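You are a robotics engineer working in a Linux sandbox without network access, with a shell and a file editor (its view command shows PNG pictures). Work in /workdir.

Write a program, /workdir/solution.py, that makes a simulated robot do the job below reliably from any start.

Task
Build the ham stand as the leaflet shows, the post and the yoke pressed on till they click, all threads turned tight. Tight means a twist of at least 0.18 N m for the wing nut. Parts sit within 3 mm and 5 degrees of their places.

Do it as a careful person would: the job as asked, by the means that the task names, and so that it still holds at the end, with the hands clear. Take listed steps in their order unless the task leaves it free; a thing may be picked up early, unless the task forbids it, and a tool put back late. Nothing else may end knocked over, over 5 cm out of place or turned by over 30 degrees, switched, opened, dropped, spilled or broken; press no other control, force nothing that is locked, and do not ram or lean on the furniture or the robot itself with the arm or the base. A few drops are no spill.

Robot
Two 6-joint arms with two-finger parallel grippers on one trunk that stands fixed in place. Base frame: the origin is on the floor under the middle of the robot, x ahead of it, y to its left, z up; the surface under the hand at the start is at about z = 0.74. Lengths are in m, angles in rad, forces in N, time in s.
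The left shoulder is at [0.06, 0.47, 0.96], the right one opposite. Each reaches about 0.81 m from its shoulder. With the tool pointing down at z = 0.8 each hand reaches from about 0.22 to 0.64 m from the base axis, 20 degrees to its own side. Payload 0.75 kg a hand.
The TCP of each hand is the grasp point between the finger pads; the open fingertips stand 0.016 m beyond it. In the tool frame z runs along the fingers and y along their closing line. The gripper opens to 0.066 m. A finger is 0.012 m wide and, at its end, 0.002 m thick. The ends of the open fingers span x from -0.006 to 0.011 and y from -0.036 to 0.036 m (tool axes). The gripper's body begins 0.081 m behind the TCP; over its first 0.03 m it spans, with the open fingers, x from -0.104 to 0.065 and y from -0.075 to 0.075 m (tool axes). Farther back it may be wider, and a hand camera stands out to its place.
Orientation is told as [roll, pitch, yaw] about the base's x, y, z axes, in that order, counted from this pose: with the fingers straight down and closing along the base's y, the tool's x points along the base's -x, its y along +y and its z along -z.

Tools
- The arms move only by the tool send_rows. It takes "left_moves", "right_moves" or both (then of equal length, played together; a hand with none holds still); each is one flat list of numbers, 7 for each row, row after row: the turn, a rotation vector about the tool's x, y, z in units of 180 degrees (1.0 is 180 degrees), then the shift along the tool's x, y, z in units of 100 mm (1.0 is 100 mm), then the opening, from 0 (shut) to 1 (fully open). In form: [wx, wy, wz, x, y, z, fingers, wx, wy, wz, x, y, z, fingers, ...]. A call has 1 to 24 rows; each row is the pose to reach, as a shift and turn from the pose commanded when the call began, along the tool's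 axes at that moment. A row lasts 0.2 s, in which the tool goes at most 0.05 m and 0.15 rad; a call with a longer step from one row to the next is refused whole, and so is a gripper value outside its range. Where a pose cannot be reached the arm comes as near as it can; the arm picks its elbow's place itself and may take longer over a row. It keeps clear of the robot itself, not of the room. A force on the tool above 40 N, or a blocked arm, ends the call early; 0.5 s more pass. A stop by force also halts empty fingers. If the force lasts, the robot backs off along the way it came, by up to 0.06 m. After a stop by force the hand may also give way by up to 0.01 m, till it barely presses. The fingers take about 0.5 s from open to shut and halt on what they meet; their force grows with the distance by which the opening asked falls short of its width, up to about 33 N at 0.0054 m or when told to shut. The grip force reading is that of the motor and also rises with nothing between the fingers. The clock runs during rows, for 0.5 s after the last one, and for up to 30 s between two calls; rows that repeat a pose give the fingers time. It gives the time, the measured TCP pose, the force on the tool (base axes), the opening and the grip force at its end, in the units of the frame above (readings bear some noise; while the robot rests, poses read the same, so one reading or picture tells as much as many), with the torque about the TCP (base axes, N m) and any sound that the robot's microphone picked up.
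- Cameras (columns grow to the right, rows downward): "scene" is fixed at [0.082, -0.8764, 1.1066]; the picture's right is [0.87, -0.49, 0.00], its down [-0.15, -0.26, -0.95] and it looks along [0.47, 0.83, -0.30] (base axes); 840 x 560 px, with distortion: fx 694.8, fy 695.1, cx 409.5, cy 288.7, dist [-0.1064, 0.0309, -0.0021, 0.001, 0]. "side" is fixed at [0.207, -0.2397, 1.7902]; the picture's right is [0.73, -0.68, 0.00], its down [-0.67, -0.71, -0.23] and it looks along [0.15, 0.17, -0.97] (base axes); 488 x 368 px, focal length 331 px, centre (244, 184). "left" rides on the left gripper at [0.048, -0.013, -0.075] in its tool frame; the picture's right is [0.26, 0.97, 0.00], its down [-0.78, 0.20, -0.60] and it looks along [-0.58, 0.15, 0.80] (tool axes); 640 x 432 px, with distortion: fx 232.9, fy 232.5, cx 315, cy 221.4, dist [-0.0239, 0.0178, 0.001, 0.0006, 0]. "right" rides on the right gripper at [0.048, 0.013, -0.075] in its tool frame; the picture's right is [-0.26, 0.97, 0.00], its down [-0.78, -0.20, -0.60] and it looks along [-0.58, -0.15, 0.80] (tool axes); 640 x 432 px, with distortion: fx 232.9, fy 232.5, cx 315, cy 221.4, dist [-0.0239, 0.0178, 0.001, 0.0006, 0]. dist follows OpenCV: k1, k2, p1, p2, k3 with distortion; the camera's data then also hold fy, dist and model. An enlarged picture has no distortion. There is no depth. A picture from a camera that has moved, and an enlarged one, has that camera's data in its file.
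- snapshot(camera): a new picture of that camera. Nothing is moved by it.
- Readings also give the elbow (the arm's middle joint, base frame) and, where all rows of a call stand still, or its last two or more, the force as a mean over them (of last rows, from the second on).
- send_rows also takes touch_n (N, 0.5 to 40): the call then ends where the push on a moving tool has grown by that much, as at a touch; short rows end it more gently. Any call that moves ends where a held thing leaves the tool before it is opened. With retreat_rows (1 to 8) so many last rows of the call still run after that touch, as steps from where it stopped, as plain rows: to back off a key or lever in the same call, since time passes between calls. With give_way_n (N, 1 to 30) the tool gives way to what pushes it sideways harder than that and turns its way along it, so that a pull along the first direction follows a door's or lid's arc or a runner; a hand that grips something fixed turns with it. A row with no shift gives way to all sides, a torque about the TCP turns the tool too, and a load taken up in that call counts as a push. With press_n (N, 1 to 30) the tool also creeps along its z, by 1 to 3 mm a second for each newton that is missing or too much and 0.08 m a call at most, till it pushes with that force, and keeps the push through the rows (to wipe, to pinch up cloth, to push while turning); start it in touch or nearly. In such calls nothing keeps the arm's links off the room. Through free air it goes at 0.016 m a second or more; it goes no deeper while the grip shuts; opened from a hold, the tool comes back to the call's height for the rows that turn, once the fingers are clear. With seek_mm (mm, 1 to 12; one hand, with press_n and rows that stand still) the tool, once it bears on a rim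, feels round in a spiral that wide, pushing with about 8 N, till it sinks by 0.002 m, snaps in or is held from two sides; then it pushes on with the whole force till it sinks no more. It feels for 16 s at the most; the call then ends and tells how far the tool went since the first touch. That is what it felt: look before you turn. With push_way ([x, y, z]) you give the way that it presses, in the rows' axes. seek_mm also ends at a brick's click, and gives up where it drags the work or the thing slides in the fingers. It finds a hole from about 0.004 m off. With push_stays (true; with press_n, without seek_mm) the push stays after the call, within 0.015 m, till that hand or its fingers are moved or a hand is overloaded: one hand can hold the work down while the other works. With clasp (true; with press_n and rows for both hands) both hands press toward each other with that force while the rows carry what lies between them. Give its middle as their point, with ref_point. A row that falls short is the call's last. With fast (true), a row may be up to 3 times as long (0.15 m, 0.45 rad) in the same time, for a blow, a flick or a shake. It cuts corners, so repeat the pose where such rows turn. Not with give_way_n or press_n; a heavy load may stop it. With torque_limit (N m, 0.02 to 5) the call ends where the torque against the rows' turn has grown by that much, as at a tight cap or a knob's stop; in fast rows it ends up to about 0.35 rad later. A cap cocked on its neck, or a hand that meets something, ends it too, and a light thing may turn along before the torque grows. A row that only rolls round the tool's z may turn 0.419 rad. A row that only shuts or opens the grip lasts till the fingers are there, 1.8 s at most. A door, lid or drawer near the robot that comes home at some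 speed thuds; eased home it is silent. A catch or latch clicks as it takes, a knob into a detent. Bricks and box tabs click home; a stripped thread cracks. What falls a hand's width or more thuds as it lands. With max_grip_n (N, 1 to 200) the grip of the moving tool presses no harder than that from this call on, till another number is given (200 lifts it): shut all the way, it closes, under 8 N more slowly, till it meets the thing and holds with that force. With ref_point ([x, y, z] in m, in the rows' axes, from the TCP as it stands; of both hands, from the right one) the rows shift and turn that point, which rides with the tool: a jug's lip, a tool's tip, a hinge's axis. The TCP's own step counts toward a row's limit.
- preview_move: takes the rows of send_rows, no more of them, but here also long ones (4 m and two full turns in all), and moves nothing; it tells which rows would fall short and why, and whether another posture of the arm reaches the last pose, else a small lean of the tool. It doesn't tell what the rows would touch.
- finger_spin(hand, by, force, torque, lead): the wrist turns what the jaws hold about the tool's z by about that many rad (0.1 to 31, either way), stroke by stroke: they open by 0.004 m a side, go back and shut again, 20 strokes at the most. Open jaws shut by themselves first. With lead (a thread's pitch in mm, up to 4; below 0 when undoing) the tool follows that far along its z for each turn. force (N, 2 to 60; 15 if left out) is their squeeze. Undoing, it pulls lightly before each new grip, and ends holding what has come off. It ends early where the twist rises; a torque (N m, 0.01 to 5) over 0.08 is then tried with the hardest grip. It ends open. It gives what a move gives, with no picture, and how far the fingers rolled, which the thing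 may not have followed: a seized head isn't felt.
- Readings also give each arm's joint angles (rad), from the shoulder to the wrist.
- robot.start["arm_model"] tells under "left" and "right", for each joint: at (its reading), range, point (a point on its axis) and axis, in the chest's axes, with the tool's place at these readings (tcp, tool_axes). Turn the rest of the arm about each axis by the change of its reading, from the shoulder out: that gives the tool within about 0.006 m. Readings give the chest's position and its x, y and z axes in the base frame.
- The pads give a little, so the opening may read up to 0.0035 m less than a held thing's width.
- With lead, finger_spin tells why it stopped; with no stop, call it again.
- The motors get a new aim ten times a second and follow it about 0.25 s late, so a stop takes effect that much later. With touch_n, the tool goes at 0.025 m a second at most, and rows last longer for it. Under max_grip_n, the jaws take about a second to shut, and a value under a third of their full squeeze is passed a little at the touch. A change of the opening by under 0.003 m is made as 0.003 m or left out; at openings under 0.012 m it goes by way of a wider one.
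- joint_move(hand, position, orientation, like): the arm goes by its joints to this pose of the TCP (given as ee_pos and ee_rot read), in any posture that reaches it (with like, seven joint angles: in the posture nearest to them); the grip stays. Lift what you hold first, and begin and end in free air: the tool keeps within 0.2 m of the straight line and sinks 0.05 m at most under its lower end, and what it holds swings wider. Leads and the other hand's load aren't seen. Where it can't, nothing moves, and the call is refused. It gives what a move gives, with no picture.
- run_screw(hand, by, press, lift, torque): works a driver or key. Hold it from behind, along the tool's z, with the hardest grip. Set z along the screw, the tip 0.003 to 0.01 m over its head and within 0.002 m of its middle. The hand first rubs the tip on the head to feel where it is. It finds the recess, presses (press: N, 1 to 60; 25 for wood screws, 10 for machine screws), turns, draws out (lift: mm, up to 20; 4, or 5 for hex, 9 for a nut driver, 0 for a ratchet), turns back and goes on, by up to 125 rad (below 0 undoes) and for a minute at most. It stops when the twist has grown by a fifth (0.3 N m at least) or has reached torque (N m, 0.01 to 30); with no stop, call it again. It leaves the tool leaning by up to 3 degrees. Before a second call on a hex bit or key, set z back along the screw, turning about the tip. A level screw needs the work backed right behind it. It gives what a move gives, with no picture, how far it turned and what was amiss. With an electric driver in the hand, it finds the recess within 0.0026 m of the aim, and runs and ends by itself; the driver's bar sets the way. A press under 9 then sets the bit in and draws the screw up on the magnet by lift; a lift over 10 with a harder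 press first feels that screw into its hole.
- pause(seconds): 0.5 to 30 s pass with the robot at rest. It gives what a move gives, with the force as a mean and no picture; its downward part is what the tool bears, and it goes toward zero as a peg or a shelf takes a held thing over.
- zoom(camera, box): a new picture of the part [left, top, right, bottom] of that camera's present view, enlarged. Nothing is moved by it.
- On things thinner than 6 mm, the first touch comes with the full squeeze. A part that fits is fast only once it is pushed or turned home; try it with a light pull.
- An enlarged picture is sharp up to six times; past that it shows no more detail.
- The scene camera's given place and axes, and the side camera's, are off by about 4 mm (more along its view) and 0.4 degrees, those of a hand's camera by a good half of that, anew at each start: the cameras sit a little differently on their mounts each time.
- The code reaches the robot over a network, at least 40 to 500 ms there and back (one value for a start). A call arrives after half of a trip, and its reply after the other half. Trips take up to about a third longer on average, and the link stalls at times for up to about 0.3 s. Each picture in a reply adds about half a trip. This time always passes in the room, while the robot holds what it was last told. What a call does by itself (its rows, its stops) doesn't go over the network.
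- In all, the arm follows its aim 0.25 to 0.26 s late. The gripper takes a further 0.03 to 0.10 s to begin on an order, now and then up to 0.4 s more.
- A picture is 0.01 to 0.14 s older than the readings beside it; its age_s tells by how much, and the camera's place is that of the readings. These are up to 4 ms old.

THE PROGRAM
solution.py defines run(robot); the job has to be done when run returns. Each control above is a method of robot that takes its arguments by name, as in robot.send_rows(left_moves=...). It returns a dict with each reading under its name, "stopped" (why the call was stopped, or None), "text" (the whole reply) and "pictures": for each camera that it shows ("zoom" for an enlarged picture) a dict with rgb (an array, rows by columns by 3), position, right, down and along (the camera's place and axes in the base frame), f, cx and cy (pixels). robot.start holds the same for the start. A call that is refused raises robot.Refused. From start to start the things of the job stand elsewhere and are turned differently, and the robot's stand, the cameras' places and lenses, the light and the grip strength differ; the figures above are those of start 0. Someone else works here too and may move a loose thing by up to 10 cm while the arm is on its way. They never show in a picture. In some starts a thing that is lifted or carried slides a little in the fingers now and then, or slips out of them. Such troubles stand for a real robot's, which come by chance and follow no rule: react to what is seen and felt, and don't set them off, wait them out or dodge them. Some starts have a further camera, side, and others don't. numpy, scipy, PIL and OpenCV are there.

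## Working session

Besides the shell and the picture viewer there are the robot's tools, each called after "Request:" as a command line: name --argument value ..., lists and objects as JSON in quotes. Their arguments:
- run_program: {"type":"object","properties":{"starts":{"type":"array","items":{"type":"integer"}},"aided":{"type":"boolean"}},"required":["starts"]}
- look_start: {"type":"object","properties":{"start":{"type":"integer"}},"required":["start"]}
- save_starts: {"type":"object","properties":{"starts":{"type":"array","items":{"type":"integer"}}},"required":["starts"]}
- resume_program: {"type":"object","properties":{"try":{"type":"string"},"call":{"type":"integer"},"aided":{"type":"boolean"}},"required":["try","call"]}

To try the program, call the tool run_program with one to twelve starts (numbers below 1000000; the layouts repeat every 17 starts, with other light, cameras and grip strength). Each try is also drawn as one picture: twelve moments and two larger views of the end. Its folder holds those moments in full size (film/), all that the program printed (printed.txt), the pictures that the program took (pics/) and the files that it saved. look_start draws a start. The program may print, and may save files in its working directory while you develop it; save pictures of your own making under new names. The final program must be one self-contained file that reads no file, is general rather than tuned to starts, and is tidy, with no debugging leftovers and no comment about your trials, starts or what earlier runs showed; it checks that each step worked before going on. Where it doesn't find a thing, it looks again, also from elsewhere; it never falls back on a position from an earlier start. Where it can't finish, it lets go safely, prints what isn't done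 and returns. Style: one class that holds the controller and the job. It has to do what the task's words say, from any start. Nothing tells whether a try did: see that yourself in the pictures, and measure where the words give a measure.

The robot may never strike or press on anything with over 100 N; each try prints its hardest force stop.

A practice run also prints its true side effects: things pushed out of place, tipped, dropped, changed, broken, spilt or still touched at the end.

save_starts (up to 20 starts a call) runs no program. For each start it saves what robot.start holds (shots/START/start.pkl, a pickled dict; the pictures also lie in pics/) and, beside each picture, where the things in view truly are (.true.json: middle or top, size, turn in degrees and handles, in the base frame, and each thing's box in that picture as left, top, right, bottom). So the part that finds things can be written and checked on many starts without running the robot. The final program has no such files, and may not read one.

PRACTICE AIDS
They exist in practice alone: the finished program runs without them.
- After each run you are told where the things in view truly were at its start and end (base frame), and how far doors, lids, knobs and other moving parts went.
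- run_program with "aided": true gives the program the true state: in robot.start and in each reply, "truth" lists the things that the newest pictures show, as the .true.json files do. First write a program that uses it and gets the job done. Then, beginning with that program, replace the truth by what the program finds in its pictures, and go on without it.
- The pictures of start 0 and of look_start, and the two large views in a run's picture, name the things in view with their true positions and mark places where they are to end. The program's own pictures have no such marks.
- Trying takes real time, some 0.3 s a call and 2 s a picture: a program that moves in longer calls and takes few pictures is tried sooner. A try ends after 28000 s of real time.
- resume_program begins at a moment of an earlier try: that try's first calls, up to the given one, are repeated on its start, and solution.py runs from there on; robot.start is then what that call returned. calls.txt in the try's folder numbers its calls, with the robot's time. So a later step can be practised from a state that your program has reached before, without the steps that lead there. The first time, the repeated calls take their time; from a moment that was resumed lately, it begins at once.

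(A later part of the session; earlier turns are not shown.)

```bash
cd /workdir; cat src/a_geometry.py
```

```text
"""Builds the ham stand: ring, cradle, post, brace, yoke, bar and two wing nuts, in the leaflet's order.

The parts are found by their colour and outline and measured by fitting their edges in the pictures. One Kalman filter
holds the poses of all parts and cameras together with the arms' errors, so every picture also calibrates the robot.
A planner picks arm and grasp for each part, with stops on the way where a part has to change hands or be stood up.
Lengths are in metres, except in the tables of shapes and grasps, which are in millimetres.
"""
import itertools
from types import SimpleNamespace

import cv2
import numpy as np
from numpy.linalg import inv, norm
from scipy import ndimage
from scipy.spatial import ConvexHull
from scipy.spatial.transform import Rotation

MM = 0.001
TABLE = 0.74
X, Y, Z = 0, 1, 2
UP = np.array([0.0, 0.0, 1.0])
Bag = type('Bag', (SimpleNamespace,), dict(__eq__=object.__eq__, __ne__=object.__ne__, __hash__=object.__hash__))


# ---------------------------------------------------------------- rigid frames (4 x 4, singly or stacked)

def shift(place):
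    place = np.asarray(place, float)
    T = np.tile(np.eye(4), place.shape[:-1] + (1, 1))
    T[..., :3, 3] = place
    return T


def turn(axis, angle):
    T = shift(np.zeros(np.shape(angle) + (3,)))
    i, j = (axis + 1) % 3, (axis + 2) % 3
    T[..., i, i] = T[..., j, j] = np.cos(angle)
    T[..., j, i] = np.sin(angle)
    T[..., i, j] = -np.sin(angle)
    return T


def frame(place, axes):
    T = shift(place)
    T[..., :3, :3] = axes
    return T


def apply(T, points):
    return np.asarray(points) @ np.swapaxes(T[..., :3, :3], -1, -2) + (T[:, None, :3, 3] if T.ndim > 2 else T[:3, 3])


def nudge(T, step):
    """T, shifted and turned about its own origin by a six-vector."""
    return frame(T[:3, 3] + step[:3], Rotation.from_rotvec(step[3:]).as_matrix() @ T[:3, :3])


def offset(A, B):
    """The six-vector that nudges A to B."""
    return np.r_[B[:3, 3] - A[:3, 3], Rotation.from_matrix(B[:3, :3] @ A[:3, :3].T).as_rotvec()]


def carry_over(T, point):
    """Maps a small motion of the frame T, in its own axes, to the motion of a point riding with it."""
    A = np.kron(np.eye(2), T[:3, :3])
    A[:3, 3:] = np.cross(T[:3, :3].T, point - T[:3, 3]).T
    return A


def spread(lengths, degrees):
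    """Standard deviations of a pose, from millimetres and degrees."""
    return np.r_[np.broadcast_to(lengths, 3) * MM, np.radians(np.broadcast_to(degrees, 3))]


def raised(T, height):
    return shift(height * UP) @ T


def backed(T, distance):
    return T @ shift(-distance * UP)


def heading(T):
    return np.arctan2(T[..., 1, 0], T[..., 0, 0])


def tilt(T):
    return np.arccos(np.clip(abs(T[..., 2, 2]), 0, 1))


# ---------------------------------------------------------------- the arms

SIDES = {'left': 1, 'right': -1}
DOWN = turn(Y, np.pi)
LINKS = [((0, 0, 0), Z), ((0, 0, 0), Y), ((0.0595, 0, 0.3), Y), ((0, 0, 0.3), Z), ((0, 0, 0), Y), ((0, 0, 0), Z)]
WRIST_TO_TOOL = 0.1997
FULL_OPENING = 0.066
LOWEST = np.array([-2.0, -1.2, 0.48, -2.5, 0.3, -2.9])
HIGHEST = np.array([2.0, 1.14, 2.7, 2.5, 2.1, 2.9])
STIFFNESS = np.array([43, 265, 227, 78, 37, 11.5])
SAG = np.array([0, 2.74, 3.2, 16, 10.5, 0]) * 1e-3
STICTION = np.array([4.2, 2.5, 7.5, 2, 2.2, 4.9]) * 1e-3
STICTION_UNDER_LOAD = np.array([0, 1.45, 0, 3, 4, 0]) * 1e-3
SCATTER = 0.002


def joint_frames(q):
    """The frames of the six joints and of the tool, from the shoulder."""
    frames = [np.eye(4)]
    for (reach, axis), angle in zip(LINKS, np.moveaxis(q, -1, 0)):
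        frames.append(frames[-1] @ shift(reach) @ turn(axis, angle))
    return frames[1:] + [frames[-1] @ shift(WRIST_TO_TOOL * UP)]


def tool_of(q):
    return joint_frames(q)[-1]


def joints_for(T):
    """Joint angles, elbow up, for tool frames taken from the shoulder; not a number where they are out of reach."""
    wrist = T[..., :3, 3] - WRIST_TO_TOOL * T[..., :3, 2]
    upper, fore = norm(LINKS[2][0]), LINKS[3][0][2]
    crank = np.arctan2(LINKS[2][0][0], LINKS[2][0][2])
    cosine = ((wrist ** 2).sum(-1) - upper ** 2 - fore ** 2) / (2 * upper * fore)
    bend = np.arccos(np.where(abs(cosine) <= 1, cosine, np.nan))
    swing = np.arctan2(wrist[..., 1], wrist[..., 0])
    slope = np.arctan2(norm(wrist[..., :2], axis=-1), wrist[..., 2])
    slope = slope - np.arctan2(fore * np.sin(bend), upper + fore * np.cos(bend))
    M = turn(Y, -slope - bend) @ turn(Z, -swing) @ T
    return np.stack([swing, slope - crank, bend + crank, np.arctan2(M[..., 1, 2], M[..., 0, 2]),
                     np.arccos(np.clip(M[..., 2, 2], -1, 1)), np.arctan2(M[..., 2, 1], -M[..., 2, 0])], -1)


def mechanics(q, load=0.0):
    """The tool's Jacobian and the joints' gravity torques."""
    frames = joint_frames(q)
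    places = np.array([T[:3, 3] for T in frames])
    axes = np.array([T[:3, axis] for T, (_, axis) in zip(frames, LINKS)])
    torque = np.zeros(6)
    for last, near, far, share, mass in ((1, 1, 2, 0.5, 0.8), (2, 2, 3, 0.5, 0.7), (5, 5, 6, 0.4, 0.85),
                                         (5, 5, 6, 1, load)):
        centre = places[near] + share * (places[far] - places[near])
        torque[:last + 1] -= 9.81 * mass * np.cross(axes, centre - places[:6])[:last + 1, 2]
    return np.r_[np.cross(axes, places[6] - places[:6]).T, axes.T], torque


def strain(q):
    """How awkward postures are; infinite outside the joints' ranges."""
    room = np.nan_to_num(np.minimum(q - LOWEST, HIGHEST - q), nan=-1)
    cost = (np.clip(1 - room / [0.3, 0.15, 0.4, 0.6, 0.4, 0.3], 0, 1) ** 2).sum(-1)
    return np.where((room > 0).all(-1), cost, np.inf)


# ---------------------------------------------------------------- shapes, as unions of convex solids

def block(*levels, x=0):
    """Corners of rectangles, given as (height, length, width)."""
    return np.array([(x + u * a / 2, v * b / 2, z) for z, a, b in levels
                     for u, v in ((-1, -1), (-1, 1), (1, 1), (1, -1))])


def lathe(*levels, x=0, y=0, corners=24):
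    """Corners of circles, given as (height, diameter)."""
    angles = np.arange(corners) * 2 * np.pi / corners
    return np.array([(x + d / 2 * np.cos(a), y + d / 2 * np.sin(a), z) for z, d in levels for a in angles])


def prism(outline, thickness, axis):
    return np.concatenate([np.insert(np.array(outline, float), axis, s * thickness / 2, 1) for s in (-1, 1)])


def box(*ranges):
    return np.array(list(itertools.product(*ranges)), float)


def both_sides(solids, axis):
    return [V * np.where(np.arange(3) == axis, s, 1) for s in (-1, 1) for V in solids]


def yoke_solids():
    angles = np.linspace(0, np.pi / 2, 7)
    trough = np.c_[27 * np.sin(angles), 50 - 27 * np.cos(angles)]
    outside = [[(0, 0), (15, 0)], [(15, 0), (30, 0)], [(30, 0)], [(30, 0), (56, 24)], [(56, 24)], [(56, 24), (56, 50)]]
    half = [prism(np.r_[trough[k:k + 2], outside[k]], 32, X) for k in range(6)]
    return both_sides(half + [lathe((50, 7.9), (71.2, 7.9), (72.2, 5.9), y=42, corners=20)], Y)


def finger_solids(gap):
    blade = np.r_[box((-1.3, 8.6), (0.37, 2.1), (17.5,)), box((20.1,), (4.65, 23.6), (-36.6,)),
                  box((-22.8, 20.1), (5.8, 23.9), (-51.4,))]
    knuckle = lathe((4.5, 17), (25.4, 17), x=21, y=-50.6, corners=12)[:, [0, 2, 1]]
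    return both_sides([V + [0, gap / MM / 2, 0] for V in (blade, knuckle, box((-22, 20), (5.8, 24.5), (-85, -51)))], Y)


PALM = [box((-24, 22), (-75, 75), (-96, -68)), box((-25, 36), (-45, 45), (-135, -92)),
        box((-28, 28), (-30, 30), (-225, -135)), box((38, 66), (-32, 32), (-94, -66)),
        prism([(-62, -137), (-30, -120), (-94, -86), (-107, -110)], 56, Y)]
FOREARM = [box((-30, 30), (-30, 30), (-20, 320))]

# Solids, rims of holes (with the way they open), the radius of the edges and, for mirroring metal, how well they show.
SHAPES = {
    'board': ([block((-24.1, 380, 160), (0, 380, 160)), lathe((0, 9.9), (19.6, 9.9), (21, 7.1), x=-90)],
              [(block((0, 19.2, 39.4), x=140), 1), (block((0, 35, 19.3), x=94.7), 1)], 0.5),
    'ring': ([lathe((0, 42), (8.5, 42), corners=48)], [(lathe((8.5, 11.1)), 1), (lathe((0, 11.1)), -1)], 0.5),
    'cradle': ([lathe((0, 38.4), (13.9, 38.4), corners=32), block((13.9, 42, 39.4), (16.7, 42, 37.4))]
               + both_sides([prism([(19.7, 13.9), (18.7, 16.7), (50.8, 39.2), (52.2, 36.9)], 42, X)], Y), [], 0, 0.85),
    'post': ([block((0, 28, 50), (140, 28, 50)), block((0, 18.2, 38.3), (-17.9, 18.2, 38.3), (-19.4, 15.2, 35.3)),
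              block((140, 14, 24.2), (153.5, 14, 24.2), (155, 11, 21.2))], [], 1.5),
    'brace': ([prism([(28, 0), (28, 80.2), (14.1, 80.2), (-28, 14.1), (-28, 0)], 18, Y),
               block((0, 34.4, 18), (-17.7, 34.4, 18), (-19.2, 31.4, 15), x=-3)], [], 0.8),
    'yoke': (yoke_solids(), [(block((0, 14.3, 24.7)), -1)], 0.5),
    'bar': ([block((0, 26, 112), (14, 26, 112))],
            [(lathe((z, 9.7), y=y), way) for y in (-42, 42) for z, way in ((14, 1), (0, -1))], 0.5),
    'nut': ([lathe((0, 20), (12.1, 20), corners=32)]
            + both_sides([prism([(9.8, 1.2), (19.7, 11), (19.7, 20.4), (17.5, 23), (11.6, 23), (6.6, 12.1)], 3.9, Y)], X),
            [(lathe((12.1, 9)), 1)], 0.5, 0.75),
}


def body_of(solids):
    """Corners and face planes of convex solids, in metres."""
    solids = [V * MM for V in solids]
    planes = [np.unique(ConvexHull(V).equations.round(7) + 0.0, axis=0) for V in solids]
    corners = np.concatenate(solids)
    centre = (corners.min(0) + corners.max(0)) / 2
    return Bag(solids=solids, planes=planes, corners=corners, centre=centre, radius=norm(corners - centre, axis=1).max())


def distance_to(body, points):
    """How far points lie outside a body; negative inside."""
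    return np.min([(points @ E[:, :3].T + E[:, 3]).max(-1) for E in body.planes], 0)


def skin_of(solids, spacing):
    """Points all over the faces of solids, corners included, in metres."""
    points = []
    for V in solids:
        hull = ConvexHull(V)
        points.append(V[hull.vertices])
        for a, b, c in V[hull.simplices]:
            n = int(2 * max(norm(b - a), norm(c - a), norm(c - b)) / spacing) + 1
            u, v = np.array([(i, j) for i in range(n + 1) for j in range(n + 1 - i)]).T / n
            points.append(a + np.outer(u, b - a) + np.outer(v, c - a))
    points = np.concatenate(points)
    return points[np.unique((points / spacing).round(), axis=0, return_index=True)[1]] * MM


def edge_model(solids, rims=(), fillet=0, clarity=1, spacing=0.6):
    """A body with points along its edges, each with its direction and the normals of the two faces that meet there."""
    model, edges = body_of(solids), []
    for V in model.solids:
        hull = ConvexHull(V)
        normals = hull.equations[:, :3]
        for face, (corners, neighbours) in enumerate(zip(hull.simplices, hull.neighbors)):
            edges += [(V[corners[k - 1]], V[corners[k - 2]], normals[face], normals[other])
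                      for k, other in enumerate(neighbours) if other > face and normals[face] @ normals[other] < 0.99999]
    for loop, way in rims:
        edges += [(p * MM, q * MM, way * UP, way * UP) for p, q in zip(loop, np.roll(loop, 1, 0))]
    rows = []
    for p, q, a, b in edges:
        count = max(1, int(norm(q - p) / MM / spacing))
        rows += [(p + (q - p) * (k + 0.5) / count, (q - p) / count, a, b) for k in range(count)]
    points, steps, a, b = np.swapaxes(rows, 0, 1)
    along, flatness = steps / norm(steps, axis=1)[:, None], (a * b).sum(1)
    angles = (np.arange(36)[:, None] + 0.37) * np.pi / 18
    around = points[:, None] + 0.1 * MM * (a[:, None] * np.cos(angles) + np.cross(along, a)[:, None] * np.sin(angles))
    filled = (distance_to(model, around) < 0).mean(1)
    rim, bare = flatness > 0.99999, filled < 0.54 - np.arccos(flatness.clip(-1, 1)) / (2 * np.pi)
    keep = rim | bare | ((abs(filled - 0.5) > 0.06) & (filled < 0.94))
    model.points, model.steps, model.a, model.b = points[keep], steps[keep], a[keep], b[keep]
    model.clarity, model.crease = clarity, (rim | ~bare | (flatness < 0.9))[keep]
    model.fillet = (bare & ~rim)[keep] * fillet * MM
    return model


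def joined(members):
    """One edge model of several, each given with its pose."""
    whole = body_of([apply(T, V) / MM for model, T in members for V in model.solids])
    whole.points = np.concatenate([apply(T, model.points) for model, T in members])
    for key in ('steps', 'a', 'b'):
        vars(whole)[key] = np.concatenate([vars(model)[key] @ T[:3, :3].T for model, T in members])
    for key in ('crease', 'fillet'):
        vars(whole)[key] = np.concatenate([vars(model)[key] for model, _ in members])
    whole.clarity = np.mean([model.clarity for model, _ in members])
    return whole


# ---------------------------------------------------------------- pictures

def view_of(picture):
    """A picture without distortion, with the colour channels that edges are sought in."""
    rgb, f, cx, cy = picture['rgb'], picture['f'], picture['cx'], picture['cy']
    if 'dist' in picture:
        lens, plain = (np.array([[f, 0, cx], [0, fy, cy], [0, 0, 1]]) for fy in (picture['fy'], f))
        maps = cv2.initUndistortRectifyMap(lens, np.array(picture['dist']), None, plain, rgb.shape[1::-1], cv2.CV_32FC1)
        rgb = cv2.remap(rgb, *maps, cv2.INTER_CUBIC, borderMode=cv2.BORDER_REPLICATE)
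    smooth = cv2.GaussianBlur(rgb.astype(np.float32), (0, 0), 0.7)
    channels = smooth @ np.float32([[0.33, 2, 0.5], [0.33, -2, 0.5], [0.33, 0, -1]])
    axes = Rotation.from_matrix(np.array([picture['right'], picture['down'], picture['along']]).T).as_matrix()
    return Bag(rgb=rgb, channels=channels, f=f, centre=np.array([cx, cy]) - 0.5, size=np.array(rgb.shape[1::-1]),
               T=frame(picture['position'], axes), covered=None, colours=None)


def project(view, points):
    local = (np.asarray(points) - view.T[:3, 3]) @ view.T[:3, :3]
    return local[..., :2] / np.maximum(local[..., 2:], 0.003) * view.f + view.centre, local[..., 2]


def point_at(view, pixel, height):
    ray = view.T[:3, :3] @ np.r_[(pixel - view.centre) / view.f, 1]
    return view.T[:3, 3] + ray * (height - view.T[2, 3]) / min(ray[2], -1e-3)


def in_picture(view, pixels, depth, border=3):
    return (depth > 0.02) & (pixels > border).all(-1) & (pixels < view.size - 1 - border).all(-1)


def silhouette(view, body, T):
    mask = np.zeros(view.size[::-1], np.uint8)
    for V in body.solids:
        pixels, depth = project(view, apply(T, V))
        if depth.min() > 0.003:
            cv2.fillConvexPoly(mask, cv2.convexHull((pixels * 8).round().astype(np.int32)), 1, shift=3)
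    return mask


def hidden(body, eye, points, margin):
    """Which points the body, grown by a margin, hides from the eye; all in the body's frame."""
    rays, centre = points - eye, body.centre - eye
    nearest = rays * np.clip(rays @ centre / (rays ** 2).sum(1), 0, 1)[:, None]
    near = np.flatnonzero(norm(nearest - centre, axis=1) < body.radius + 2 * MM)
    out = np.zeros(len(points), bool)
    for E in body.planes if len(near) else ():
        rate = rays[near] @ E[:, :3].T + 1e-12
        crossing = (margin - E[:, :3] @ eye - E[:, 3]) / rate
        out[near] |= np.where(rate < 0, crossing, 0).max(1).clip(0) < np.where(rate > 0, crossing, 1).min(1).clip(max=1)
    return out


def edge_points(view, model, T, screens, spacing):
    """Visible points of a model's edges, some pixels apart, with their normals.

    J tells how they move along those with the pose, and then with the model's thickness and with its size.
    """
    eye = apply(inv(T), view.T[:3, 3])
    front_a, front_b = (((eye - model.points) * normal).sum(1) > 0 for normal in (model.a, model.b))
    outline = front_a != front_b
    k = np.r_[np.flatnonzero(outline), np.flatnonzero(front_a & front_b & model.crease)]
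    pixels, depth = project(view, apply(T, model.points[k]))
    steps = project(view, apply(T, model.points[k] + model.steps[k]))[0] - pixels
    length = norm(steps, axis=1)
    keep = in_picture(view, pixels, depth) & (length * depth > 0.25 * view.f * norm(model.steps[k], axis=1))
    keep &= np.diff(np.r_[0, np.cumsum(length * keep) // (spacing / 2)]) > 0
    keep[keep] = ~hidden(model, eye, model.points[k[keep]], -0.1 * MM)
    keep = np.flatnonzero(keep)[np.unique(pixels[keep] // spacing @ [1, 1000], return_index=True)[1]]
    for body, place, margin in screens:
        back = inv(place)
        keep = keep[~hidden(body, apply(back, view.T[:3, 3]), apply(back @ T, model.points[k[keep]]), margin)]
    k, along = k[keep], steps[keep] / length[keep, None]
    middle = model.a[k] + model.b[k]
    out = np.cross(model.steps[k], eye - model.points[k])
    out = np.where(outline[k, None], out * np.sign((out * middle).sum(1))[:, None], middle)
    out /= norm(out, axis=1)[:, None] + 1e-15
    rounding = out - middle / ((middle ** 2).sum(1)[:, None] / 2).clip(0.5)
    points = apply(T, model.points[k] + model.fillet[k, None] * rounding)
    pixels, depth = project(view, points)
    normals = np.c_[-along[:, 1], along[:, 0]]
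    rate = np.c_[normals * view.f, -((pixels - view.centre) * normals).sum(1)] / depth[:, None] @ view.T[:3, :3].T
    growth = [(rate @ T[:3, :3] * way).sum(1) for way in (out, (model.points[k] - model.centre) / model.radius)]
    return Bag(pixels=pixels, along=along, normals=normals, depth=depth, outline=outline[k],
               J=np.c_[rate, np.cross(points - T[:3, 3], rate), np.transpose(growth)])


def edges_across(view, points, reach):
    """Places and strengths of the picture's edges along the normals of the points."""
    steps = np.arange(-reach - 1, reach + 2)
    lines = points.pixels[:, None] + points.normals[:, None] * steps[:, None]
    colour = np.mean([cv2.remap(view.channels, np.float32(lines + aside * points.along[:, None]), None, cv2.INTER_LINEAR,
                                borderMode=cv2.BORDER_REPLICATE) for aside in (-1.5, 0, 1.5)], 0)
    slope = norm(colour[:, 2:] - colour[:, :-2], axis=2)
    before, after = np.roll(slope, 1, 1), np.roll(slope, -1, 1)
    places = steps[1:-1] + np.clip(0.5 * (before - after) / np.minimum(before + after - 2 * slope, -1e-6), -0.5, 0.5)
    contrast = (slope / (cv2.blur(colour[:, 1:-1, 0], (7, 1)) + 25)) ** 2
    strength = np.where((slope > before) & (slope >= after), contrast / (contrast + 0.01), 0)
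    strength[:, [0, -1]] = 0
    if view.covered is not None:
        strength *= cv2.remap(view.covered, np.float32(lines[:, 1:-1]), None, cv2.INTER_NEAREST) == 0
    return places, strength


def coarse_step(view, points, covariance):
    """The likely step of a pose that brings most of its edge points onto edges, by an annealed random search."""
    random, root = np.random.default_rng(0), np.linalg.cholesky(covariance)
    A = points.J[:, :6] @ root
    reach = int(np.clip(3 * np.percentile(norm(A, axis=1), 90), 4, 80))
    strength = np.pad(edges_across(view, points, reach)[1], ((0, 0), (25, 25)))
    trials, width, scatter = np.r_[np.zeros((1, 6)), random.normal(size=(1500, 6))], max(1.2, reach / 10), 0.5
    for _ in range(7):
        near = range(-int(2.5 * width), int(2.5 * width) + 1)
        reward = np.max([np.roll(strength, k, 1) * np.float32(np.exp(-0.5 * (k / width) ** 2)) for k in near], 0)
        index = np.clip(np.rint(trials @ A.T).astype(int) + reach + 25, 0, reward.shape[1] - 1)
        best = trials[np.argsort(0.003 * (trials ** 2).sum(1) - reward[np.arange(len(A)), index].mean(1))[:40]]
        jump = np.linalg.cholesky(inv(A.T @ A / len(A) / width ** 2 + np.eye(6) / scatter ** 2))
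        trials = np.r_[best, np.repeat(best, 20, 0) + 0.6 * random.normal(size=(800, 6)) @ jump.T]
        width, scatter = max(1.2, 0.7 * width), 0.8 * scatter
    return root @ best[0]


def fit_edges(view, model, guess, covariance, screens):
    """Fits a model to the picture. Gives pose, score and what the edges tell of the pose, or None if too few show."""
    T, prior = guess, inv(covariance)
    for search in (covariance, 0.3 * covariance, 0.05 * covariance):
        points = edge_points(view, model, T, screens, 5)
        if len(points.J) < 10:
            return None
        if np.mean((points.J[:, :6] @ search * points.J[:, :6]).sum(1)) > 1.5:
            T = nudge(T, coarse_step(view, points, search))
    for reach in (2.5, 2, 1.5, 1.2, 1.2):
        points = edge_points(view, model, T, screens, 3.5)
        J, K = points.J[:, :6], points.J[:, 6:]
        if len(J) < 14:
            return None
        places, strength = edges_across(view, points, int(2 * reach) + 2)
        best = np.arange(len(J)), (strength * np.exp(-0.5 * (places / reach) ** 2)).argmax(1)
        miss, strength = places[best], strength[best]
        noise = (0.4 ** 2 + (0.15 * MM * view.f / points.depth) ** 2) * max(1, len(J) / 25)
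        left = miss
        for _ in range(4):
            weight = strength / (1 + (2 * left / reach) ** 2) ** 2 / noise
            growth = np.linalg.solve(K.T * weight @ K + np.eye(2) / (0.2 * MM) ** 2, K.T * weight)
            gather = J.T * weight - J.T * weight @ K @ growth
            step = np.linalg.solve(gather @ J + prior, gather @ miss - prior @ offset(guess, T))
            left = miss - J @ step - K @ (growth @ (miss - J @ step))
        pull = gather @ (miss + J @ offset(guess, T))
        T = nudge(T, step)
    score = np.average(strength * np.exp(-0.5 * left ** 2), weights=np.where(points.outline, 1, 0.5))
    return Bag(T=T, score=score / model.clarity, count=len(J), information=gather @ J, pull=pull)


def colours_of(view):
    """Masks of the table, of wood, of dark wood and of colourless things, by their tone against the table's."""
    logs = np.log(cv2.GaussianBlur(view.rgb.astype(np.float32), (0, 0), 0.7) + 4)
    tone = np.dstack([logs.mean(2), logs[..., 0] - logs[..., 1], logs[..., 1] - logs[..., 2]])
    green = (tone[..., 1] < -0.04) & (tone[..., 2] > 0.06) & (tone[..., 0] > 3.5)
    light, red, yellow = np.moveaxis(tone - (np.median(tone[green], 0) if green.any() else 0), 2, 0)
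    wood = red > 0.28
    table = (red < 0.085) & (red > -0.12) & (yellow > -0.09) & (light > -1.2)
    return dict(table=table, wood=wood, dark=wood & (light + 2 * yellow < -0.15), plain=~table & ~wood)


def outline_matches(view, body, rests, place, blob, known):
    """Resting poses near a place, best first, rated by how well their outline covers a blob; 'known' pixels count."""
    scale = min(1.0, 28 * project(view, place)[1] / (view.f * body.radius))
    origin = project(view, place)[0] - 64 / scale
    window = Bag(T=view.T, f=view.f * scale, centre=(view.centre - origin) * scale, size=np.array([128, 128]))
    warp = np.c_[np.eye(2), -origin] * scale
    blob, known = (cv2.warpAffine(np.float32(mask), warp, (128, 128)) for mask in (blob, known))
    blob, known, matches = np.pad(blob, 16), np.pad(known, 16), []
    for rest, period in rests:
        for yaw in np.radians(np.arange(0, period, 10)):
            T = turn(Z, yaw) @ rest
            centre = apply(T, body.centre)
            T = shift(point_at(view, project(view, place)[0], centre[2]) - centre) @ T
            for _ in range(2):
                mask = np.float32(silhouette(window, body, T))
                shared, seen = (cv2.matchTemplate(image, mask, cv2.TM_CCORR) for image in (blob, known))
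                rating = 2 * shared / (seen + blob.sum() + 0.15 * (mask.sum() - seen) + 1)
                best = np.unravel_index(rating.argmax(), rating.shape)
                centre = apply(T, body.centre)
                T = shift(point_at(window, project(window, centre)[0] + best[::-1] - 16, centre[2]) - centre) @ T
            matches.append((rating[best], T))
    return sorted(matches, key=lambda match: -match[0])
```

```bash
cd /workdir; cat src/b_parts.py
```

```text
# ---------------------------------------------------------------- the parts and how they can be held

BOARD_TOP = TABLE + 28 * MM
PIN, MORTISE = np.array([-90.0, 0, 0]), np.array([140.0, 0, 0])
UPRIGHT, X_UP, Y_UP, Y_DOWN = np.eye(4), turn(Y, -np.pi / 2), turn(X, np.pi / 2), turn(X, -np.pi / 2)
ALONG_Y, ALONG_X, ALL_ROUND = (turn(Z, np.radians(a)) for a in ([0, 180], [90, 270], np.arange(0, 360, 15)))
FINGERTIP = 17.5
FINGER_END = np.array([3.7, 0, FINGERTIP])
PALM_BODY, FOREARM_BODY = body_of(PALM), body_of(FOREARM)
FINGER_SKIN, PALM_SKIN, FOREARM_SKIN = skin_of(finger_solids(0), 7), skin_of(PALM, 18), skin_of(FOREARM, 40)
HAND_SKIN = np.r_[FINGER_SKIN, PALM_SKIN]
HAND_SPREAD = np.r_[np.sign(FINGER_SKIN) * [0, 0.5, 0], 0 * PALM_SKIN]
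HAND_MARGIN = 0.7 * MM + 0.06 * (FINGERTIP * MM - HAND_SKIN[:, 2]).clip(0, 0.15)


def hand_points(gaps):
    return HAND_SKIN + HAND_SPREAD * np.asarray(gaps)[..., None, None]


def resting(kind, *turns):
    """Poses of a part on a level face at height nought, each with the degrees after which its outline repeats."""
    corners = np.concatenate(SHAPES[kind][0]) * MM
    return [(raised(R, -apply(R, corners)[:, 2].min()), period) for R, period in turns]


def grasps_at(point, closings, width, leans, best=None, cost=0.0, inset=5.0, aside=3.7, low=False, play=12, rolls=(0,)):
    """Grasps of a point, leaning about the closing line; leans above nought put the camera on top.

    'best' is the lean for seating the part, if the grasp serves for that. The point lies 'inset' behind the
    fingertips; with 'low' it gives the height of their lowest corner instead. 'rolls' tilt the closing line.
    """
    grasps = []
    for closing, lean, roll in itertools.product(closings, leans, rolls):
        R = closing @ DOWN @ turn(Y, np.radians(lean)) @ turn(X, np.radians(roll))
        opening = min(FULL_OPENING / MM, width + play)
        centre = np.add(point, low * abs(R[2, :3]) @ (inset, opening / 2, inset) * UP)
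        T = shift(centre * MM) @ R @ shift(np.array([-aside, 0, inset - FINGERTIP]) * MM)
        grasps.append(Bag(T=T, width=width * MM, opening=opening * MM, cost=cost, rolled=roll != 0,
                          seating=np.inf if best is None else ((lean - best) / 45) ** 2))
    return grasps


def far_grasps_at(point, closings, width, leans=(-20, 0, 20), **more):
    """Rolled grasps, which reach some centimetres farther; they only serve to fetch a part."""
    return grasps_at(point, closings, width, leans, cost=3, rolls=(-15, 15), **more)


def usable(grasps, solids, margin=2 * MM):
    """Those grasps, as arrays, at which the hand gets to the part and touches it with the fingertips only."""
    body, kept = body_of(solids), []
    for g in grasps:
        tests = [(backed(g.T, back), g.opening, margin) for back in (0, 0.015, 0.035)] + [(g.T, g.width + 4 * MM * g.rolled, -1.2 * MM)]
        for T, gap, least in tests:
            points = apply(T, hand_points(gap))
            points = points[norm(points - body.centre, axis=1) < body.radius + margin]
            if len(points) and distance_to(body, points).min() < least:
                break
        else:
            kept.append(g)
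    return Bag(**{key: np.array([vars(g)[key] for g in kept]) for key in vars(kept[0])})


def part_of(kind, colour, area, mass, rests, grasps, symmetries=ALONG_Y, stands=()):
    """Colour, area seen from above, mass, ways to lie, to be stood for a moment and to be held."""
    return Bag(colour=colour, area=area, mass=mass, rests=resting(kind, *rests), stands=resting(kind, *stands),
               symmetries=symmetries, grasps=usable(sum(grasps, []), SHAPES[kind][0]), skin=skin_of(SHAPES[kind][0], 9))


SLIGHT, ANY, LYING = range(-50, 41, 10), range(-140, 141, 10), (-110, -90, -70, 70, 90, 110)
PARTS = {
    'board': Bag(colour='wood', area=60000, mass=0, rests=[(shift((BOARD_TOP - TABLE) * UP), 360)], stands=[]),
    'ring': part_of('ring', 'plain', 1400, 0.02, [(UPRIGHT, 10)],
                    [grasps_at((0, 0, 1.8), ALONG_Y[:1], 42, SLIGHT, 0, low=True)], ALL_ROUND),
    'cradle': part_of('cradle', 'plain', 4400, 0.1, [(UPRIGHT, 180)],
                      [grasps_at((0, 0, 15.3), ALONG_X[:1], 42, SLIGHT, 0, inset=8)]
                      + [grasps_at((0, y, 28), ALONG_X[:1], 42, SLIGHT, None, 3, 8) for y in (-37, 37)]
                      + [far_grasps_at((0, 0, 13), ALONG_X[:1], 42, inset=8)]),
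    'post': part_of('post', 'dark', 8500, 0.17, [(X_UP, 360)],
                    [grasps_at((0, 0, z), ALONG_Y[:1], 50, ANY, None, cost, 7) for z, cost in ((70, 0.1), (45, 0.5))]
                    + [grasps_at((0, 0, z), ALONG_Y[:1], 50, range(55, 81, 5), 70, cost, 8)
                       for z, cost in ((60, 0.1), (75, 0), (90, 0.1), (110, 0.5))]
                    + [far_grasps_at((0, 0, 70), ALONG_Y[:1], 50, LYING, inset=2, play=16)]),
    'brace': part_of('brace', 'dark', 4000, 0.06, [(Y_UP, 360), (Y_DOWN, 360)],
                     [grasps_at((0, 0, 7), ALONG_X, 56, ANY), grasps_at((-3, 0, -10), ALONG_X, 34.4, ANY, None, 3),
                      far_grasps_at((-3, 0, -10), ALONG_X, 34.4, LYING, inset=0)]
                     + [grasps_at((x, 0, z), ALONG_Y, 18, range(-50, 61, 10), 35, cost, 8)
                        for x, z, cost in ((2, 30, 0.1), (8, 45, 0), (14, 60, 0.2))], UPRIGHT[None], [(UPRIGHT, 360)]),
    'yoke': part_of('yoke', 'wood', 4000, 0.1, [(X_UP, 360), (UPRIGHT, 180)],
                    [grasps_at((0, y, 41), ALONG_Y[:1], 29.5, ANY, None, 0.3, play=22) for y in (-41.2, 41.2)]
                    + [grasps_at((0, y, 41), ALONG_Y[:1], 29.5, range(50, 76, 5), 62, 0.3, play=22) for y in (-41.2, 41.2)]
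                    + [grasps_at((0, 0, 13), ALONG_X[:1], 32, SLIGHT, 0, 0, 7),
                       grasps_at((10, 0, 11.9), [Y_UP], 24, ANY, None, 1, play=16)]
                    + [far_grasps_at((0, y, 41), ALONG_Y[:1], 29.5, LYING, play=22) for y in (-41.2, 41.2)]),
    'bar': part_of('bar', 'plain', 3000, 0.05, [(UPRIGHT, 180)],
                   [grasps_at((0, y, 2.5), ALONG_X[:1], 26, SLIGHT, 0, abs(y) / 40, low=True) for y in (-22, 0, 22)]
                   + [grasps_at((0, y, 2.5), ALONG_X[:1], 26, SLIGHT, None, 3, low=True) for y in (-45, 45)]
                   + [far_grasps_at((0, y, 1.6), ALONG_X[:1], 26, low=True) for y in (-30, 0, 30)]),
    'nut': part_of('nut', 'plain', 500, 0.03, [(UPRIGHT, 180)],
                   [grasps_at((0, 0, 2.2), ALONG_Y[:1], 20, SLIGHT, None, 0.1, low=True),
                    grasps_at((0, 0, 2.2), turn(Z, np.radians([-25, 25])), 20, SLIGHT, None, 3, low=True),
                    grasps_at((0, 0, 13), ALONG_X[:1], 39.4, SLIGHT, None, 4),
                    far_grasps_at((0, 0, 1.6), ALONG_Y[:1], 20, low=True),
                    grasps_at((0, 0, 2.2), ALONG_Y[:1], 20, [0], 0, aside=1, low=True)]),
}

# The board is slid by its pin and by the wall between its end and the outer mortise.
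END_OF_BOARD = ([box(span, (-80, 80), (-26, 0)) for span in ((60, 130.5), (149.5, 190))]
                + both_sides([box((130, 150), (19.5, 80), (-26, 0))], Y))
HANDLES = [usable(grasps_at(PIN + (0, 0, 6), ALL_ROUND, 9.9, SLIGHT, low=True, play=22), SHAPES['board'][0]),
           usable(sum((grasps_at((169.8, y, -11), ALONG_X, 40.5, range(-50, 51, 10), cost=abs(y) / 40, low=True)
                       for y in (-8, -4, 0, 4, 8)), []), END_OF_BOARD, 3 * MM)]


def seat_of(kind, place, depth, play, sideways=0, fastening=None, holds=()):
    """Where a part goes on the board, how far it slides on, how loosely it sits and how far aside it comes down.

    A part that has to click or to be screwed tight has 'holds', the poses of the hand for that.
    """
    return Bag(kind=kind, body=body_of(SHAPES[kind][0]), T=shift(place * MM), depth=depth * MM, play=spread(*play),
               fastening=fastening, sideways=np.array([-sideways * MM, 0, 0]), holds=np.array([hold.T for hold in holds]))


def presses_at(height):
    return grasps_at((0, 0, height), ALL_ROUND, 0, range(-20, 21, 10), inset=0)


FIRM, SWIVELLING, ON_THREAD = (0.2, 0.15), (0.3, (0.2, 0.2, 1.5)), (0.25, (0.3, 0.3, 4))
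HUB = grasps_at((0, 0, 4), ALONG_Y, 20, [0], inset=0, aside=0.5)
SEATS = [seat_of('ring', PIN, 21, SWIVELLING),
         seat_of('cradle', PIN + (0, 0, 8.7), 12.3, SWIVELLING),
         seat_of('post', MORTISE, 19.4, FIRM, fastening='click', holds=presses_at(155)),
         seat_of('brace', MORTISE - (42.3, 0, 0), 19.2, (0.3, 0.7), sideways=10),
         seat_of('yoke', MORTISE + (0, 0, 140), 15, FIRM, fastening='click', holds=presses_at(23)),
         seat_of('bar', MORTISE + (0, 0, 190), 22.2, (0.4, (0.2, 0.2, 0.6)), sideways=28),
         seat_of('nut', MORTISE + (0, -42, 204), 8.2, ON_THREAD, fastening='thread', holds=HUB),
         seat_of('nut', MORTISE + (0, 42, 204), 8.2, ON_THREAD, fastening='thread', holds=HUB)]
PITCH, STROKE, CLEAR_OF_WINGS, TIGHT = 1.25 * MM, np.pi / 2, 56 * MM, 0.33


# ---------------------------------------------------------------- maps of the table

MAP_CORNER, MAP_SIZE, CELL = np.array([0.1, -0.72]), np.array([400, 720]), 2 * MM
LEVELS = TABLE + np.array([0, 12, 24, 40, 65, 100, 150, 220]) * MM
VOXELS = np.stack(np.meshgrid(*(MAP_CORNER[k] + CELL * np.arange(0.5, MAP_SIZE[k], 2) for k in (X, Y)), LEVELS,
                              indexing='ij'), -1).astype(np.float32)
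NOWHERE = np.zeros(MAP_SIZE, np.uint8)


def cells_of(points):
    index = np.rint((points[..., :2] - MAP_CORNER) / CELL).astype(int).clip(0, MAP_SIZE - 1)
    return index[..., 0], index[..., 1]


def grown(heights, margin):
    return cv2.dilate(heights, cv2.getStructuringElement(cv2.MORPH_ELLIPSE, (2 * round(margin / CELL) + 1,) * 2))


def heights_of(*solids):
    """A map of the tops of convex solids on the table."""
    heights = np.full(MAP_SIZE, TABLE, np.float32)
    for V in sorted(solids, key=lambda V: V[:, 2].max()):
        cv2.fillConvexPoly(heights, cv2.convexHull(np.int32(np.c_[cells_of(V)[::-1]])), float(V[:, 2].max()))
    return heights


def footprint(*solids):
    return np.uint8(heights_of(*solids) > TABLE + MM)


def solids_at(body, T):
    return [apply(T, V) for V in body.solids]


def between(A, B, count):
    """Frames on the straight way from A to B, without A."""
    return np.array([nudge(A, offset(A, B) * k / count) for k in range(1, count + 1)])
```

```bash
cd /workdir; cat src/c_state.py
```

```text
# ---------------------------------------------------------------- the controller

SEEN, PROVEN, SURE = 0.42, 0.55, 0.7
FINEST = 0.33 * MM
APPROACH, LIFT = 0.055, 0.03
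PATIENCE = 7
WANDER = np.array([1.5, 1.5, 2, 3, 3, 3]) * 1e-3
ON_SUPPORT = spread((1, 1, 0.001), (0.001, 0.001, 1.5))
IN_HAND = spread((1, 0.2, 1), (0.6, 2, 0.6))
ANY_WAY = spread(1, 2)
COARSE, FINE = spread((1.5, 1.5, 1), 2), spread((0.5, 0.5, 1), 0.8)

# Poses of the left hand, mirrored for the right: place, turn towards the middle, lean ahead and lean aside.
AT_REST = (0.3, 0.42, 1.03, 0, 0, 0)
VIEWS = [(0.27, 0.36, 1.04, 0, 0.2, 0), (0.27, 0.1, 1.04, 0.2, 0.2, 0), (0.45, 0.1, 1.03, 0.2, 0.25, 0),
         (0.48, 0.38, 1.03, 0, 0.25, 0)]
MORE_VIEWS = [(0.27, 0.23, 1.06, 0, 0.3, 0), (0.38, 0.22, 1.06, 0, 0.2, 0), (0.28, 0.0, 1.04, 0.4, 0.3, 0),
              (0.5, 0.24, 1.05, 0, 0.35, 0), (0.36, 0.5, 1.05, 0, 0.2, 0), (0.52, 0.46, 1.02, 1.3, 0.3, 0)]


class HamStand:
    """The robot's picture of the scene, its moves and the job."""

    def __init__(self, robot):
        self.robot, self.reply, self.clicked = robot, robot.start, False
        self.nodes, self.P, self.cameras = [], np.zeros((0, 0)), {}
        self.arms = [self.add_arm(name) for name in SIDES]
        for name in ('side', 'scene'):
            if name in robot.start['pictures']:
                self.add_camera(name, None, spread((3, 3, 6), 0.35))
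        self.things = [self.add_thing(kind) for kind in [*SHAPES, 'nut']]
        self.board = self.things[0]
        self.assembly = self.board.model
        self.unknown = np.ones(VOXELS.shape[:3], bool)

    # ------------------------------------------------------------ a tree of frames under one Kalman filter

    def add_node(self, name, parent, T, deviations, **more):
        first = len(self.P)
        self.P = np.pad(self.P, (0, len(deviations)))
        self.P[first:, first:] = np.diag(np.square(deviations))
        node = Bag(name=name, parent=parent, T=T, at=slice(first, len(self.P)), basis=np.eye(6), errors=None, **more)
        self.nodes.append(node)
        return node

    def add_arm(self, name):
        """An arm's errors are, for each joint, an offset, a sag under torque and a part that wanders with posture."""
        shoulder = shift(np.add(self.robot.start['chest position'], (0.06, 0.47 * SIDES[name], 0)))
        base = self.add_node(name + ' shoulder', None, shoulder, spread(2, 0.3))
        deviations = np.r_[np.radians([1.2, 1.2, 1.2, 3.5, 1.2, 3.5]), np.radians([0, 0.15, 0.3, 0.4, 0.4, 0]), WANDER]
        arm = self.add_node(name, base, np.eye(4), deviations, shoulder=shoulder, held=None, leg=None, command=None,
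                            opening=1.0, gap=self.robot.start[name + '_finger_gap'])
        arm.errors, arm.q = np.zeros(18), self.joints_in(self.robot.start, arm)
        arm.tool = self.add_node(name + ' tool', arm, np.eye(4), spread(1.5, 0.5))
        self.refresh(arm)
        arm.camera = self.add_camera(name, arm, spread(2.2, 0.25))
        return arm

    def add_camera(self, name, arm, deviations):
        lens = view_of(self.robot.start['pictures'][name])
        T = inv(arm.shoulder @ tool_of(arm.q)) @ lens.T if arm else lens.T
        self.cameras[name] = self.add_node(name, arm.tool if arm else None, T, deviations, lens=lens, arm=arm)
        return self.cameras[name]

    def add_thing(self, kind):
        return self.add_node(kind, None, np.eye(4), ANY_WAY, model=edge_model(*SHAPES[kind]), found=False, seat=None,
                             fast=False, sought=False, slack=ON_SUPPORT, doubts=np.zeros((2, 1000)))

    @staticmethod
    def joints_in(reply, arm):
        mirror = -SIDES[arm.name]
        return np.delete(reply[arm.name + '_joint angles'], 2) * [mirror, 1, 1, mirror, 1, mirror]

    @staticmethod
    def load_of(arm):
        return PARTS[arm.held.name].mass if arm.held else 0.0

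    def refresh(self, arm):
        torque = mechanics(arm.q, self.load_of(arm))[1]
        weights = np.c_[np.eye(6), np.diag(torque), np.eye(6)]
        arm.slip = weights @ arm.errors
        arm.T = tool_of(arm.q + arm.slip)
        arm.basis = np.kron(np.eye(2), arm.T[:3, :3].T) @ mechanics(arm.q + arm.slip)[0] @ weights

    def sense(self, arm, q):
        """Takes in new joint readings; the wandering errors are the less certain the farther the joints went."""
        moved = abs(q - arm.q)
        kept, wander = np.exp(-moved.sum() / 1.5), np.arange(arm.at.stop - 6, arm.at.stop)
        arm.errors[12:] *= kept
        self.P[wander] *= kept
        self.P[:, wander] *= kept
        self.P[wander, wander] += (1 - kept ** 2) * WANDER ** 2 + 0.2 * np.minimum(moved, 0.0015) ** 2
        arm.q = q
        self.refresh(arm)

    def note(self, reply):
        self.reply = reply
        self.clicked |= any(sound in str(reply.get('heard')) for sound in ('snap', 'click'))
        for arm in self.arms:
            arm.gap = reply[arm.name + '_finger_gap']
            self.sense(arm, self.joints_in(reply, arm))
        return reply

    def pose(self, node):
        return self.pose(node.parent) @ node.T if node.parent else node.T

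    def sensitivity(self, node, viewer, point):
        """How a point of a node moves, as another node sees it, with the filter's state."""
        A = np.zeros((6, len(self.P)))
        for link, sign in ((node, 1), (viewer, -1)):
            while link:
                A[:, link.at] += sign * carry_over(self.pose(link), point) @ link.basis
                link = link.parent
        return A

    def update(self, A, fit):
        """Takes in a fit; as the filter is linear, no single one may shrink the uncertainty more than tenfold."""
        PA = self.P @ A.T
        gain = PA @ inv(np.eye(6) + 1.01 * fit.information @ A @ PA)
        change = gain @ fit.pull
        self.P -= gain @ fit.information @ PA.T
        self.P = (self.P + self.P.T) / 2
        for node in self.nodes:
            if node.errors is None:
                node.T = node.T @ nudge(np.eye(4), change[node.at])
            else:
                node.errors += change[node.at]
                self.refresh(node)

    def loosen(self, thing, deviations):
        """Grants that a thing may have moved about its middle; the deviations are in the axes of what bears it."""
        A = inv(carry_over(thing.T, apply(thing.T, thing.model.centre))) * deviations
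        self.P[thing.at, thing.at] += A @ A.T

    def put(self, thing, parent, T, slack, amount):
        """Notes that a thing now is at T, on the table, on another thing or in a hand, and which ways it can move."""
        thing.parent, thing.T = parent, inv(self.pose(parent)) @ T if parent else T
        thing.found, thing.slack = True, slack
        self.P[thing.at], self.P[:, thing.at] = 0, 0
        self.loosen(thing, amount * slack + spread(0.1, 0.1))

    # ------------------------------------------------------------ looking

    def take(self, camera, points=None):
        """A whole picture, or an enlarged one around some points."""
        if points is None:
            picture = self.robot.snapshot(camera=camera.name)['pictures'][camera.name]
        else:
            lens = camera.lens
            lens.T = self.pose(camera)
            pixels, depth = project(lens, points)
            pixels, least = pixels.clip(0, lens.size), max(1 / 6, lens.f * FINEST / max(np.median(depth), 0.05))
            size = lens.size * min(1, max(least, *(np.ptp(pixels, axis=0) * 1.15 + 24) / lens.size))
            corner = np.clip((pixels.min(0) + pixels.max(0) - size) / 2, 0, lens.size - size)
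            part = [int(v) for v in (*corner, *(corner + size))]
            picture = self.robot.zoom(camera=camera.name, box=part)['pictures']['zoom']
        view = view_of(picture)
        view.camera, view.T = camera, self.pose(camera)
        return view

    def corners(self, *things):
        return np.concatenate([apply(self.pose(thing), thing.model.corners) for thing in things])

    def screens(self, view, but=None):
        """What may stand in the way of a view, each as body, pose and margin."""
        screens = [(thing.model, self.pose(thing), (0.8 if self.holder(thing) else -0.3) * MM) for thing in self.things
                   if thing.found and thing is not but and not (thing.fast and but is self.board)]
        for arm in self.arms:
            T, own = self.pose(arm.tool), view.camera is arm.camera
            screens.append((body_of(finger_solids(arm.gap)), T, (0.8 if own else 4) * MM))
            if not own:
                forearm = self.pose(arm.parent) @ joint_frames(arm.q + arm.slip)[2]
                screens += [(PALM_BODY, T, 8 * MM), (FOREARM_BODY, forearm, 10 * MM)]
        return screens

    def measure(self, view, thing):
        """Fits a thing where it is expected, or else near by. Gives the score, or None if it is out of sight.

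        The board is fitted together with all that is mounted on it, and never to the edges of a held part.
        """
        T, screens = self.pose(thing), self.screens(view, thing)
        model = self.assembly if thing is self.board else thing.model
        held = view.camera.arm and view.camera.arm.held
        view.covered = None
        if held and held is not thing:
            view.covered = cv2.dilate(silhouette(view, held.model, self.pose(held)), np.ones((5, 5)))
        A = self.sensitivity(thing, view.camera, T[:3, 3])
        covariance = A @ self.P @ A.T + np.diag(spread(0.05, 0.05) ** 2)
        fit = fit_edges(view, model, T, covariance, screens)
        if fit and fit.score < SURE:
            axes = (T @ inv(thing.T))[:3, :3]
            moves = carry_over(frame(apply(T, thing.model.centre), axes), T[:3, 3]) * 5 * thing.slack
            moved = fit_edges(view, model, T, covariance + moves @ moves.T, screens)
            if moved and moved.score > max(SEEN + 0.05, fit.score + 0.08) and moved.count > 0.7 * fit.count:
                self.loosen(thing, 5 * thing.slack)
                fit = moved
        if fit and fit.score > SEEN:
            self.update(A, fit)
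            view.T = self.pose(view.camera)
        return fit.score if fit and (fit.score > SEEN or fit.count > 40) else None

    def measure_fingers(self, arm):
        """Finds how the camera sits on the hand from the outline of the open fingers."""
        blades = edge_model(finger_solids(arm.gap)[::3])
        blades.crease[:] = False
        for _ in range(2):
            view = self.take(arm.camera, apply(self.pose(arm.tool), box((-8, 25), (-45, 45), (-20, 20)) * MM))
            T = self.pose(arm.tool)
            A = self.sensitivity(arm.tool, arm.camera, T[:3, 3])
            fit = fit_edges(view, blades, T, A @ self.P @ A.T, [])
            if fit and fit.score > SEEN:
                self.update(A, fit)

    def blobs_like(self, view, thing):
        """Unexplained patches of a thing's colour and size, each with the best resting poses for its outline."""
        view.colours = view.colours or colours_of(view)
        known, hands = np.ones(view.size[::-1], bool), np.zeros(view.size[::-1], bool)
        for body, T, margin in self.screens(view, thing):
            if body is not self.board.model:
                covered = cv2.dilate(silhouette(view, body, T), np.ones((5, 5))) > 0
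                known, hands = known & ~covered, hands | covered & (margin > 0)
        part, board = PARTS[thing.name], np.zeros_like(known)
        if self.board.found and thing is not self.board:
            board = cv2.dilate(silhouette(view, self.board.model, self.pose(self.board)), np.ones((3, 3))) > 0
        mask = known & view.colours[part.colour] & ~(board & (part.colour == 'wood'))
        count, labels, stats, centres = cv2.connectedComponentsWithStats(
            cv2.morphologyEx(np.uint8(mask), cv2.MORPH_OPEN, np.ones((3, 3))))
        blobs, clear = [], np.pad((view.colours['table'] | board) & known | ~known & ~hands, 6)
        for k in range(1, count):
            blob = labels == k
            level = BOARD_TOP if board[blob].mean() > 0.7 else TABLE
            place = point_at(view, centres[k], level + 0.012)
            share = stats[k, cv2.CC_STAT_AREA] * (project(view, place)[1] / view.f / MM) ** 2 / part.area
            if 0.2 < place[0] < 0.8 and abs(place[1]) < 0.62 and 0.2 < share < 3:
                away = cv2.distanceTransform(np.pad(np.uint8(~blob), 6, constant_values=1), cv2.DIST_L2, 3)
                if clear[(away > 2) & (away < 6)].mean() > (0.4 if thing is self.board else 0.7):
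                    rests = [(raised(T, level), period) for T, period in part.rests + part.stands]
                    blobs.append(outline_matches(view, thing.model, rests, place, blob, known))
        return sorted((matches for matches in blobs if matches[0][0] > 0.6), key=lambda matches: -matches[0][0])

    def search(self, view, thing):
        """Seeks a missing thing in a whole picture and checks the likely places in enlarged ones."""
        for matches in self.blobs_like(view, thing)[:3]:
            guesses = []
            for rating, T in matches:
                if rating > matches[0][0] - 0.2 and all(norm(offset(T, other)[3:]) > 0.3 for other in guesses):
                    guesses.append(T)
            near = self.take(view.camera, apply(guesses[0], thing.model.corners))
            fits = [(self.try_guess(near, thing, T), T) for T in guesses[:8]]
            fit, T = max(fits, key=lambda pair: pair[0].score if pair[0] else 0)
            if fit and fit.score > PROVEN:
                on_board = apply(T, thing.model.corners)[:, 2].min() > TABLE + 0.012
                thing.seat = None
                self.put(thing, self.board if on_board else None, T, ON_SUPPORT, 20)
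                self.update(self.sensitivity(thing, view.camera, T[:3, 3]), fit)
                view.T = near.T = self.pose(view.camera)
                self.measure(near, thing)
                return True
        return bool(thing.seat) and self.find_on_seat(view.camera, thing)

    def find_on_seat(self, camera, thing):
        """Seeks a part where it was put on; on a pin or a stud it may have turned by any angle."""
        T, play = self.pose(thing), thing.seat.play
        view = self.take(camera, self.corners(thing))
        fits = [self.try_guess(view, thing, T @ R) for R in ALL_ROUND[:12 if play[5] > np.radians(1) else 1]]
        fit = max(fits, key=lambda fit: fit.score if fit else 0)
        if not fit or fit.score < PROVEN:
            return False
        self.put(thing, self.board, T @ turn(Z, heading(fit.T) - heading(T)), play, 3)
        thing.found = (self.measure(view, thing) or 0) > SEEN
        return thing.found

    def try_guess(self, view, thing, T):
        """Fits a thing from a resting pose whose outline roughly agrees with the picture."""
        screens = self.screens(view, thing)
        points = edge_points(view, thing.model, T, screens, 5)
        if len(points.J) < 10:
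            return None
        A = self.sensitivity(None, view.camera, T[:3, 3])
        J = points.J[:, :6] * (points.depth / view.f / (0.05 * thing.model.radius + 2.5 * MM))[:, None]
        prior = inv(A @ self.P @ A.T + np.diag((20 * ON_SUPPORT + spread(0.3, 0.2)) ** 2)) + J.T @ J / len(J)
        return fit_edges(view, thing.model, T, inv(prior), screens)

    def review(self, camera):
        """Takes a whole picture: checks the known things, seeks the missing ones and notes where the table is free."""
        view = self.take(camera)
        for thing in self.things:
            if thing.found and not thing.seat and not self.holder(thing):
                score = self.measure(view, thing)
                thing.found = score is None or not camera.arm or score > (PROVEN if thing is self.board else SEEN)
            if not thing.found and (self.board.found or thing is self.board):
                self.search(view, thing)
        view.T = self.pose(camera)
        pixels, depth = project(view, VOXELS)
        inside = in_picture(view, pixels, depth)
        pixels = tuple(np.rint(pixels[inside]).astype(int).T[::-1])
        free = (view.colours or colours_of(view))['table'][pixels]
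        for thing in self.things:
            if thing.found and camera.arm and not self.holder(thing):
                beside = grown(footprint(self.corners(thing)), 0.04)[cells_of(VOXELS[inside])]
                free |= cv2.dilate(silhouette(view, thing.model, self.pose(thing)), np.ones((5, 5)))[pixels] & beside > 0
        self.unknown[inside] &= ~free
```

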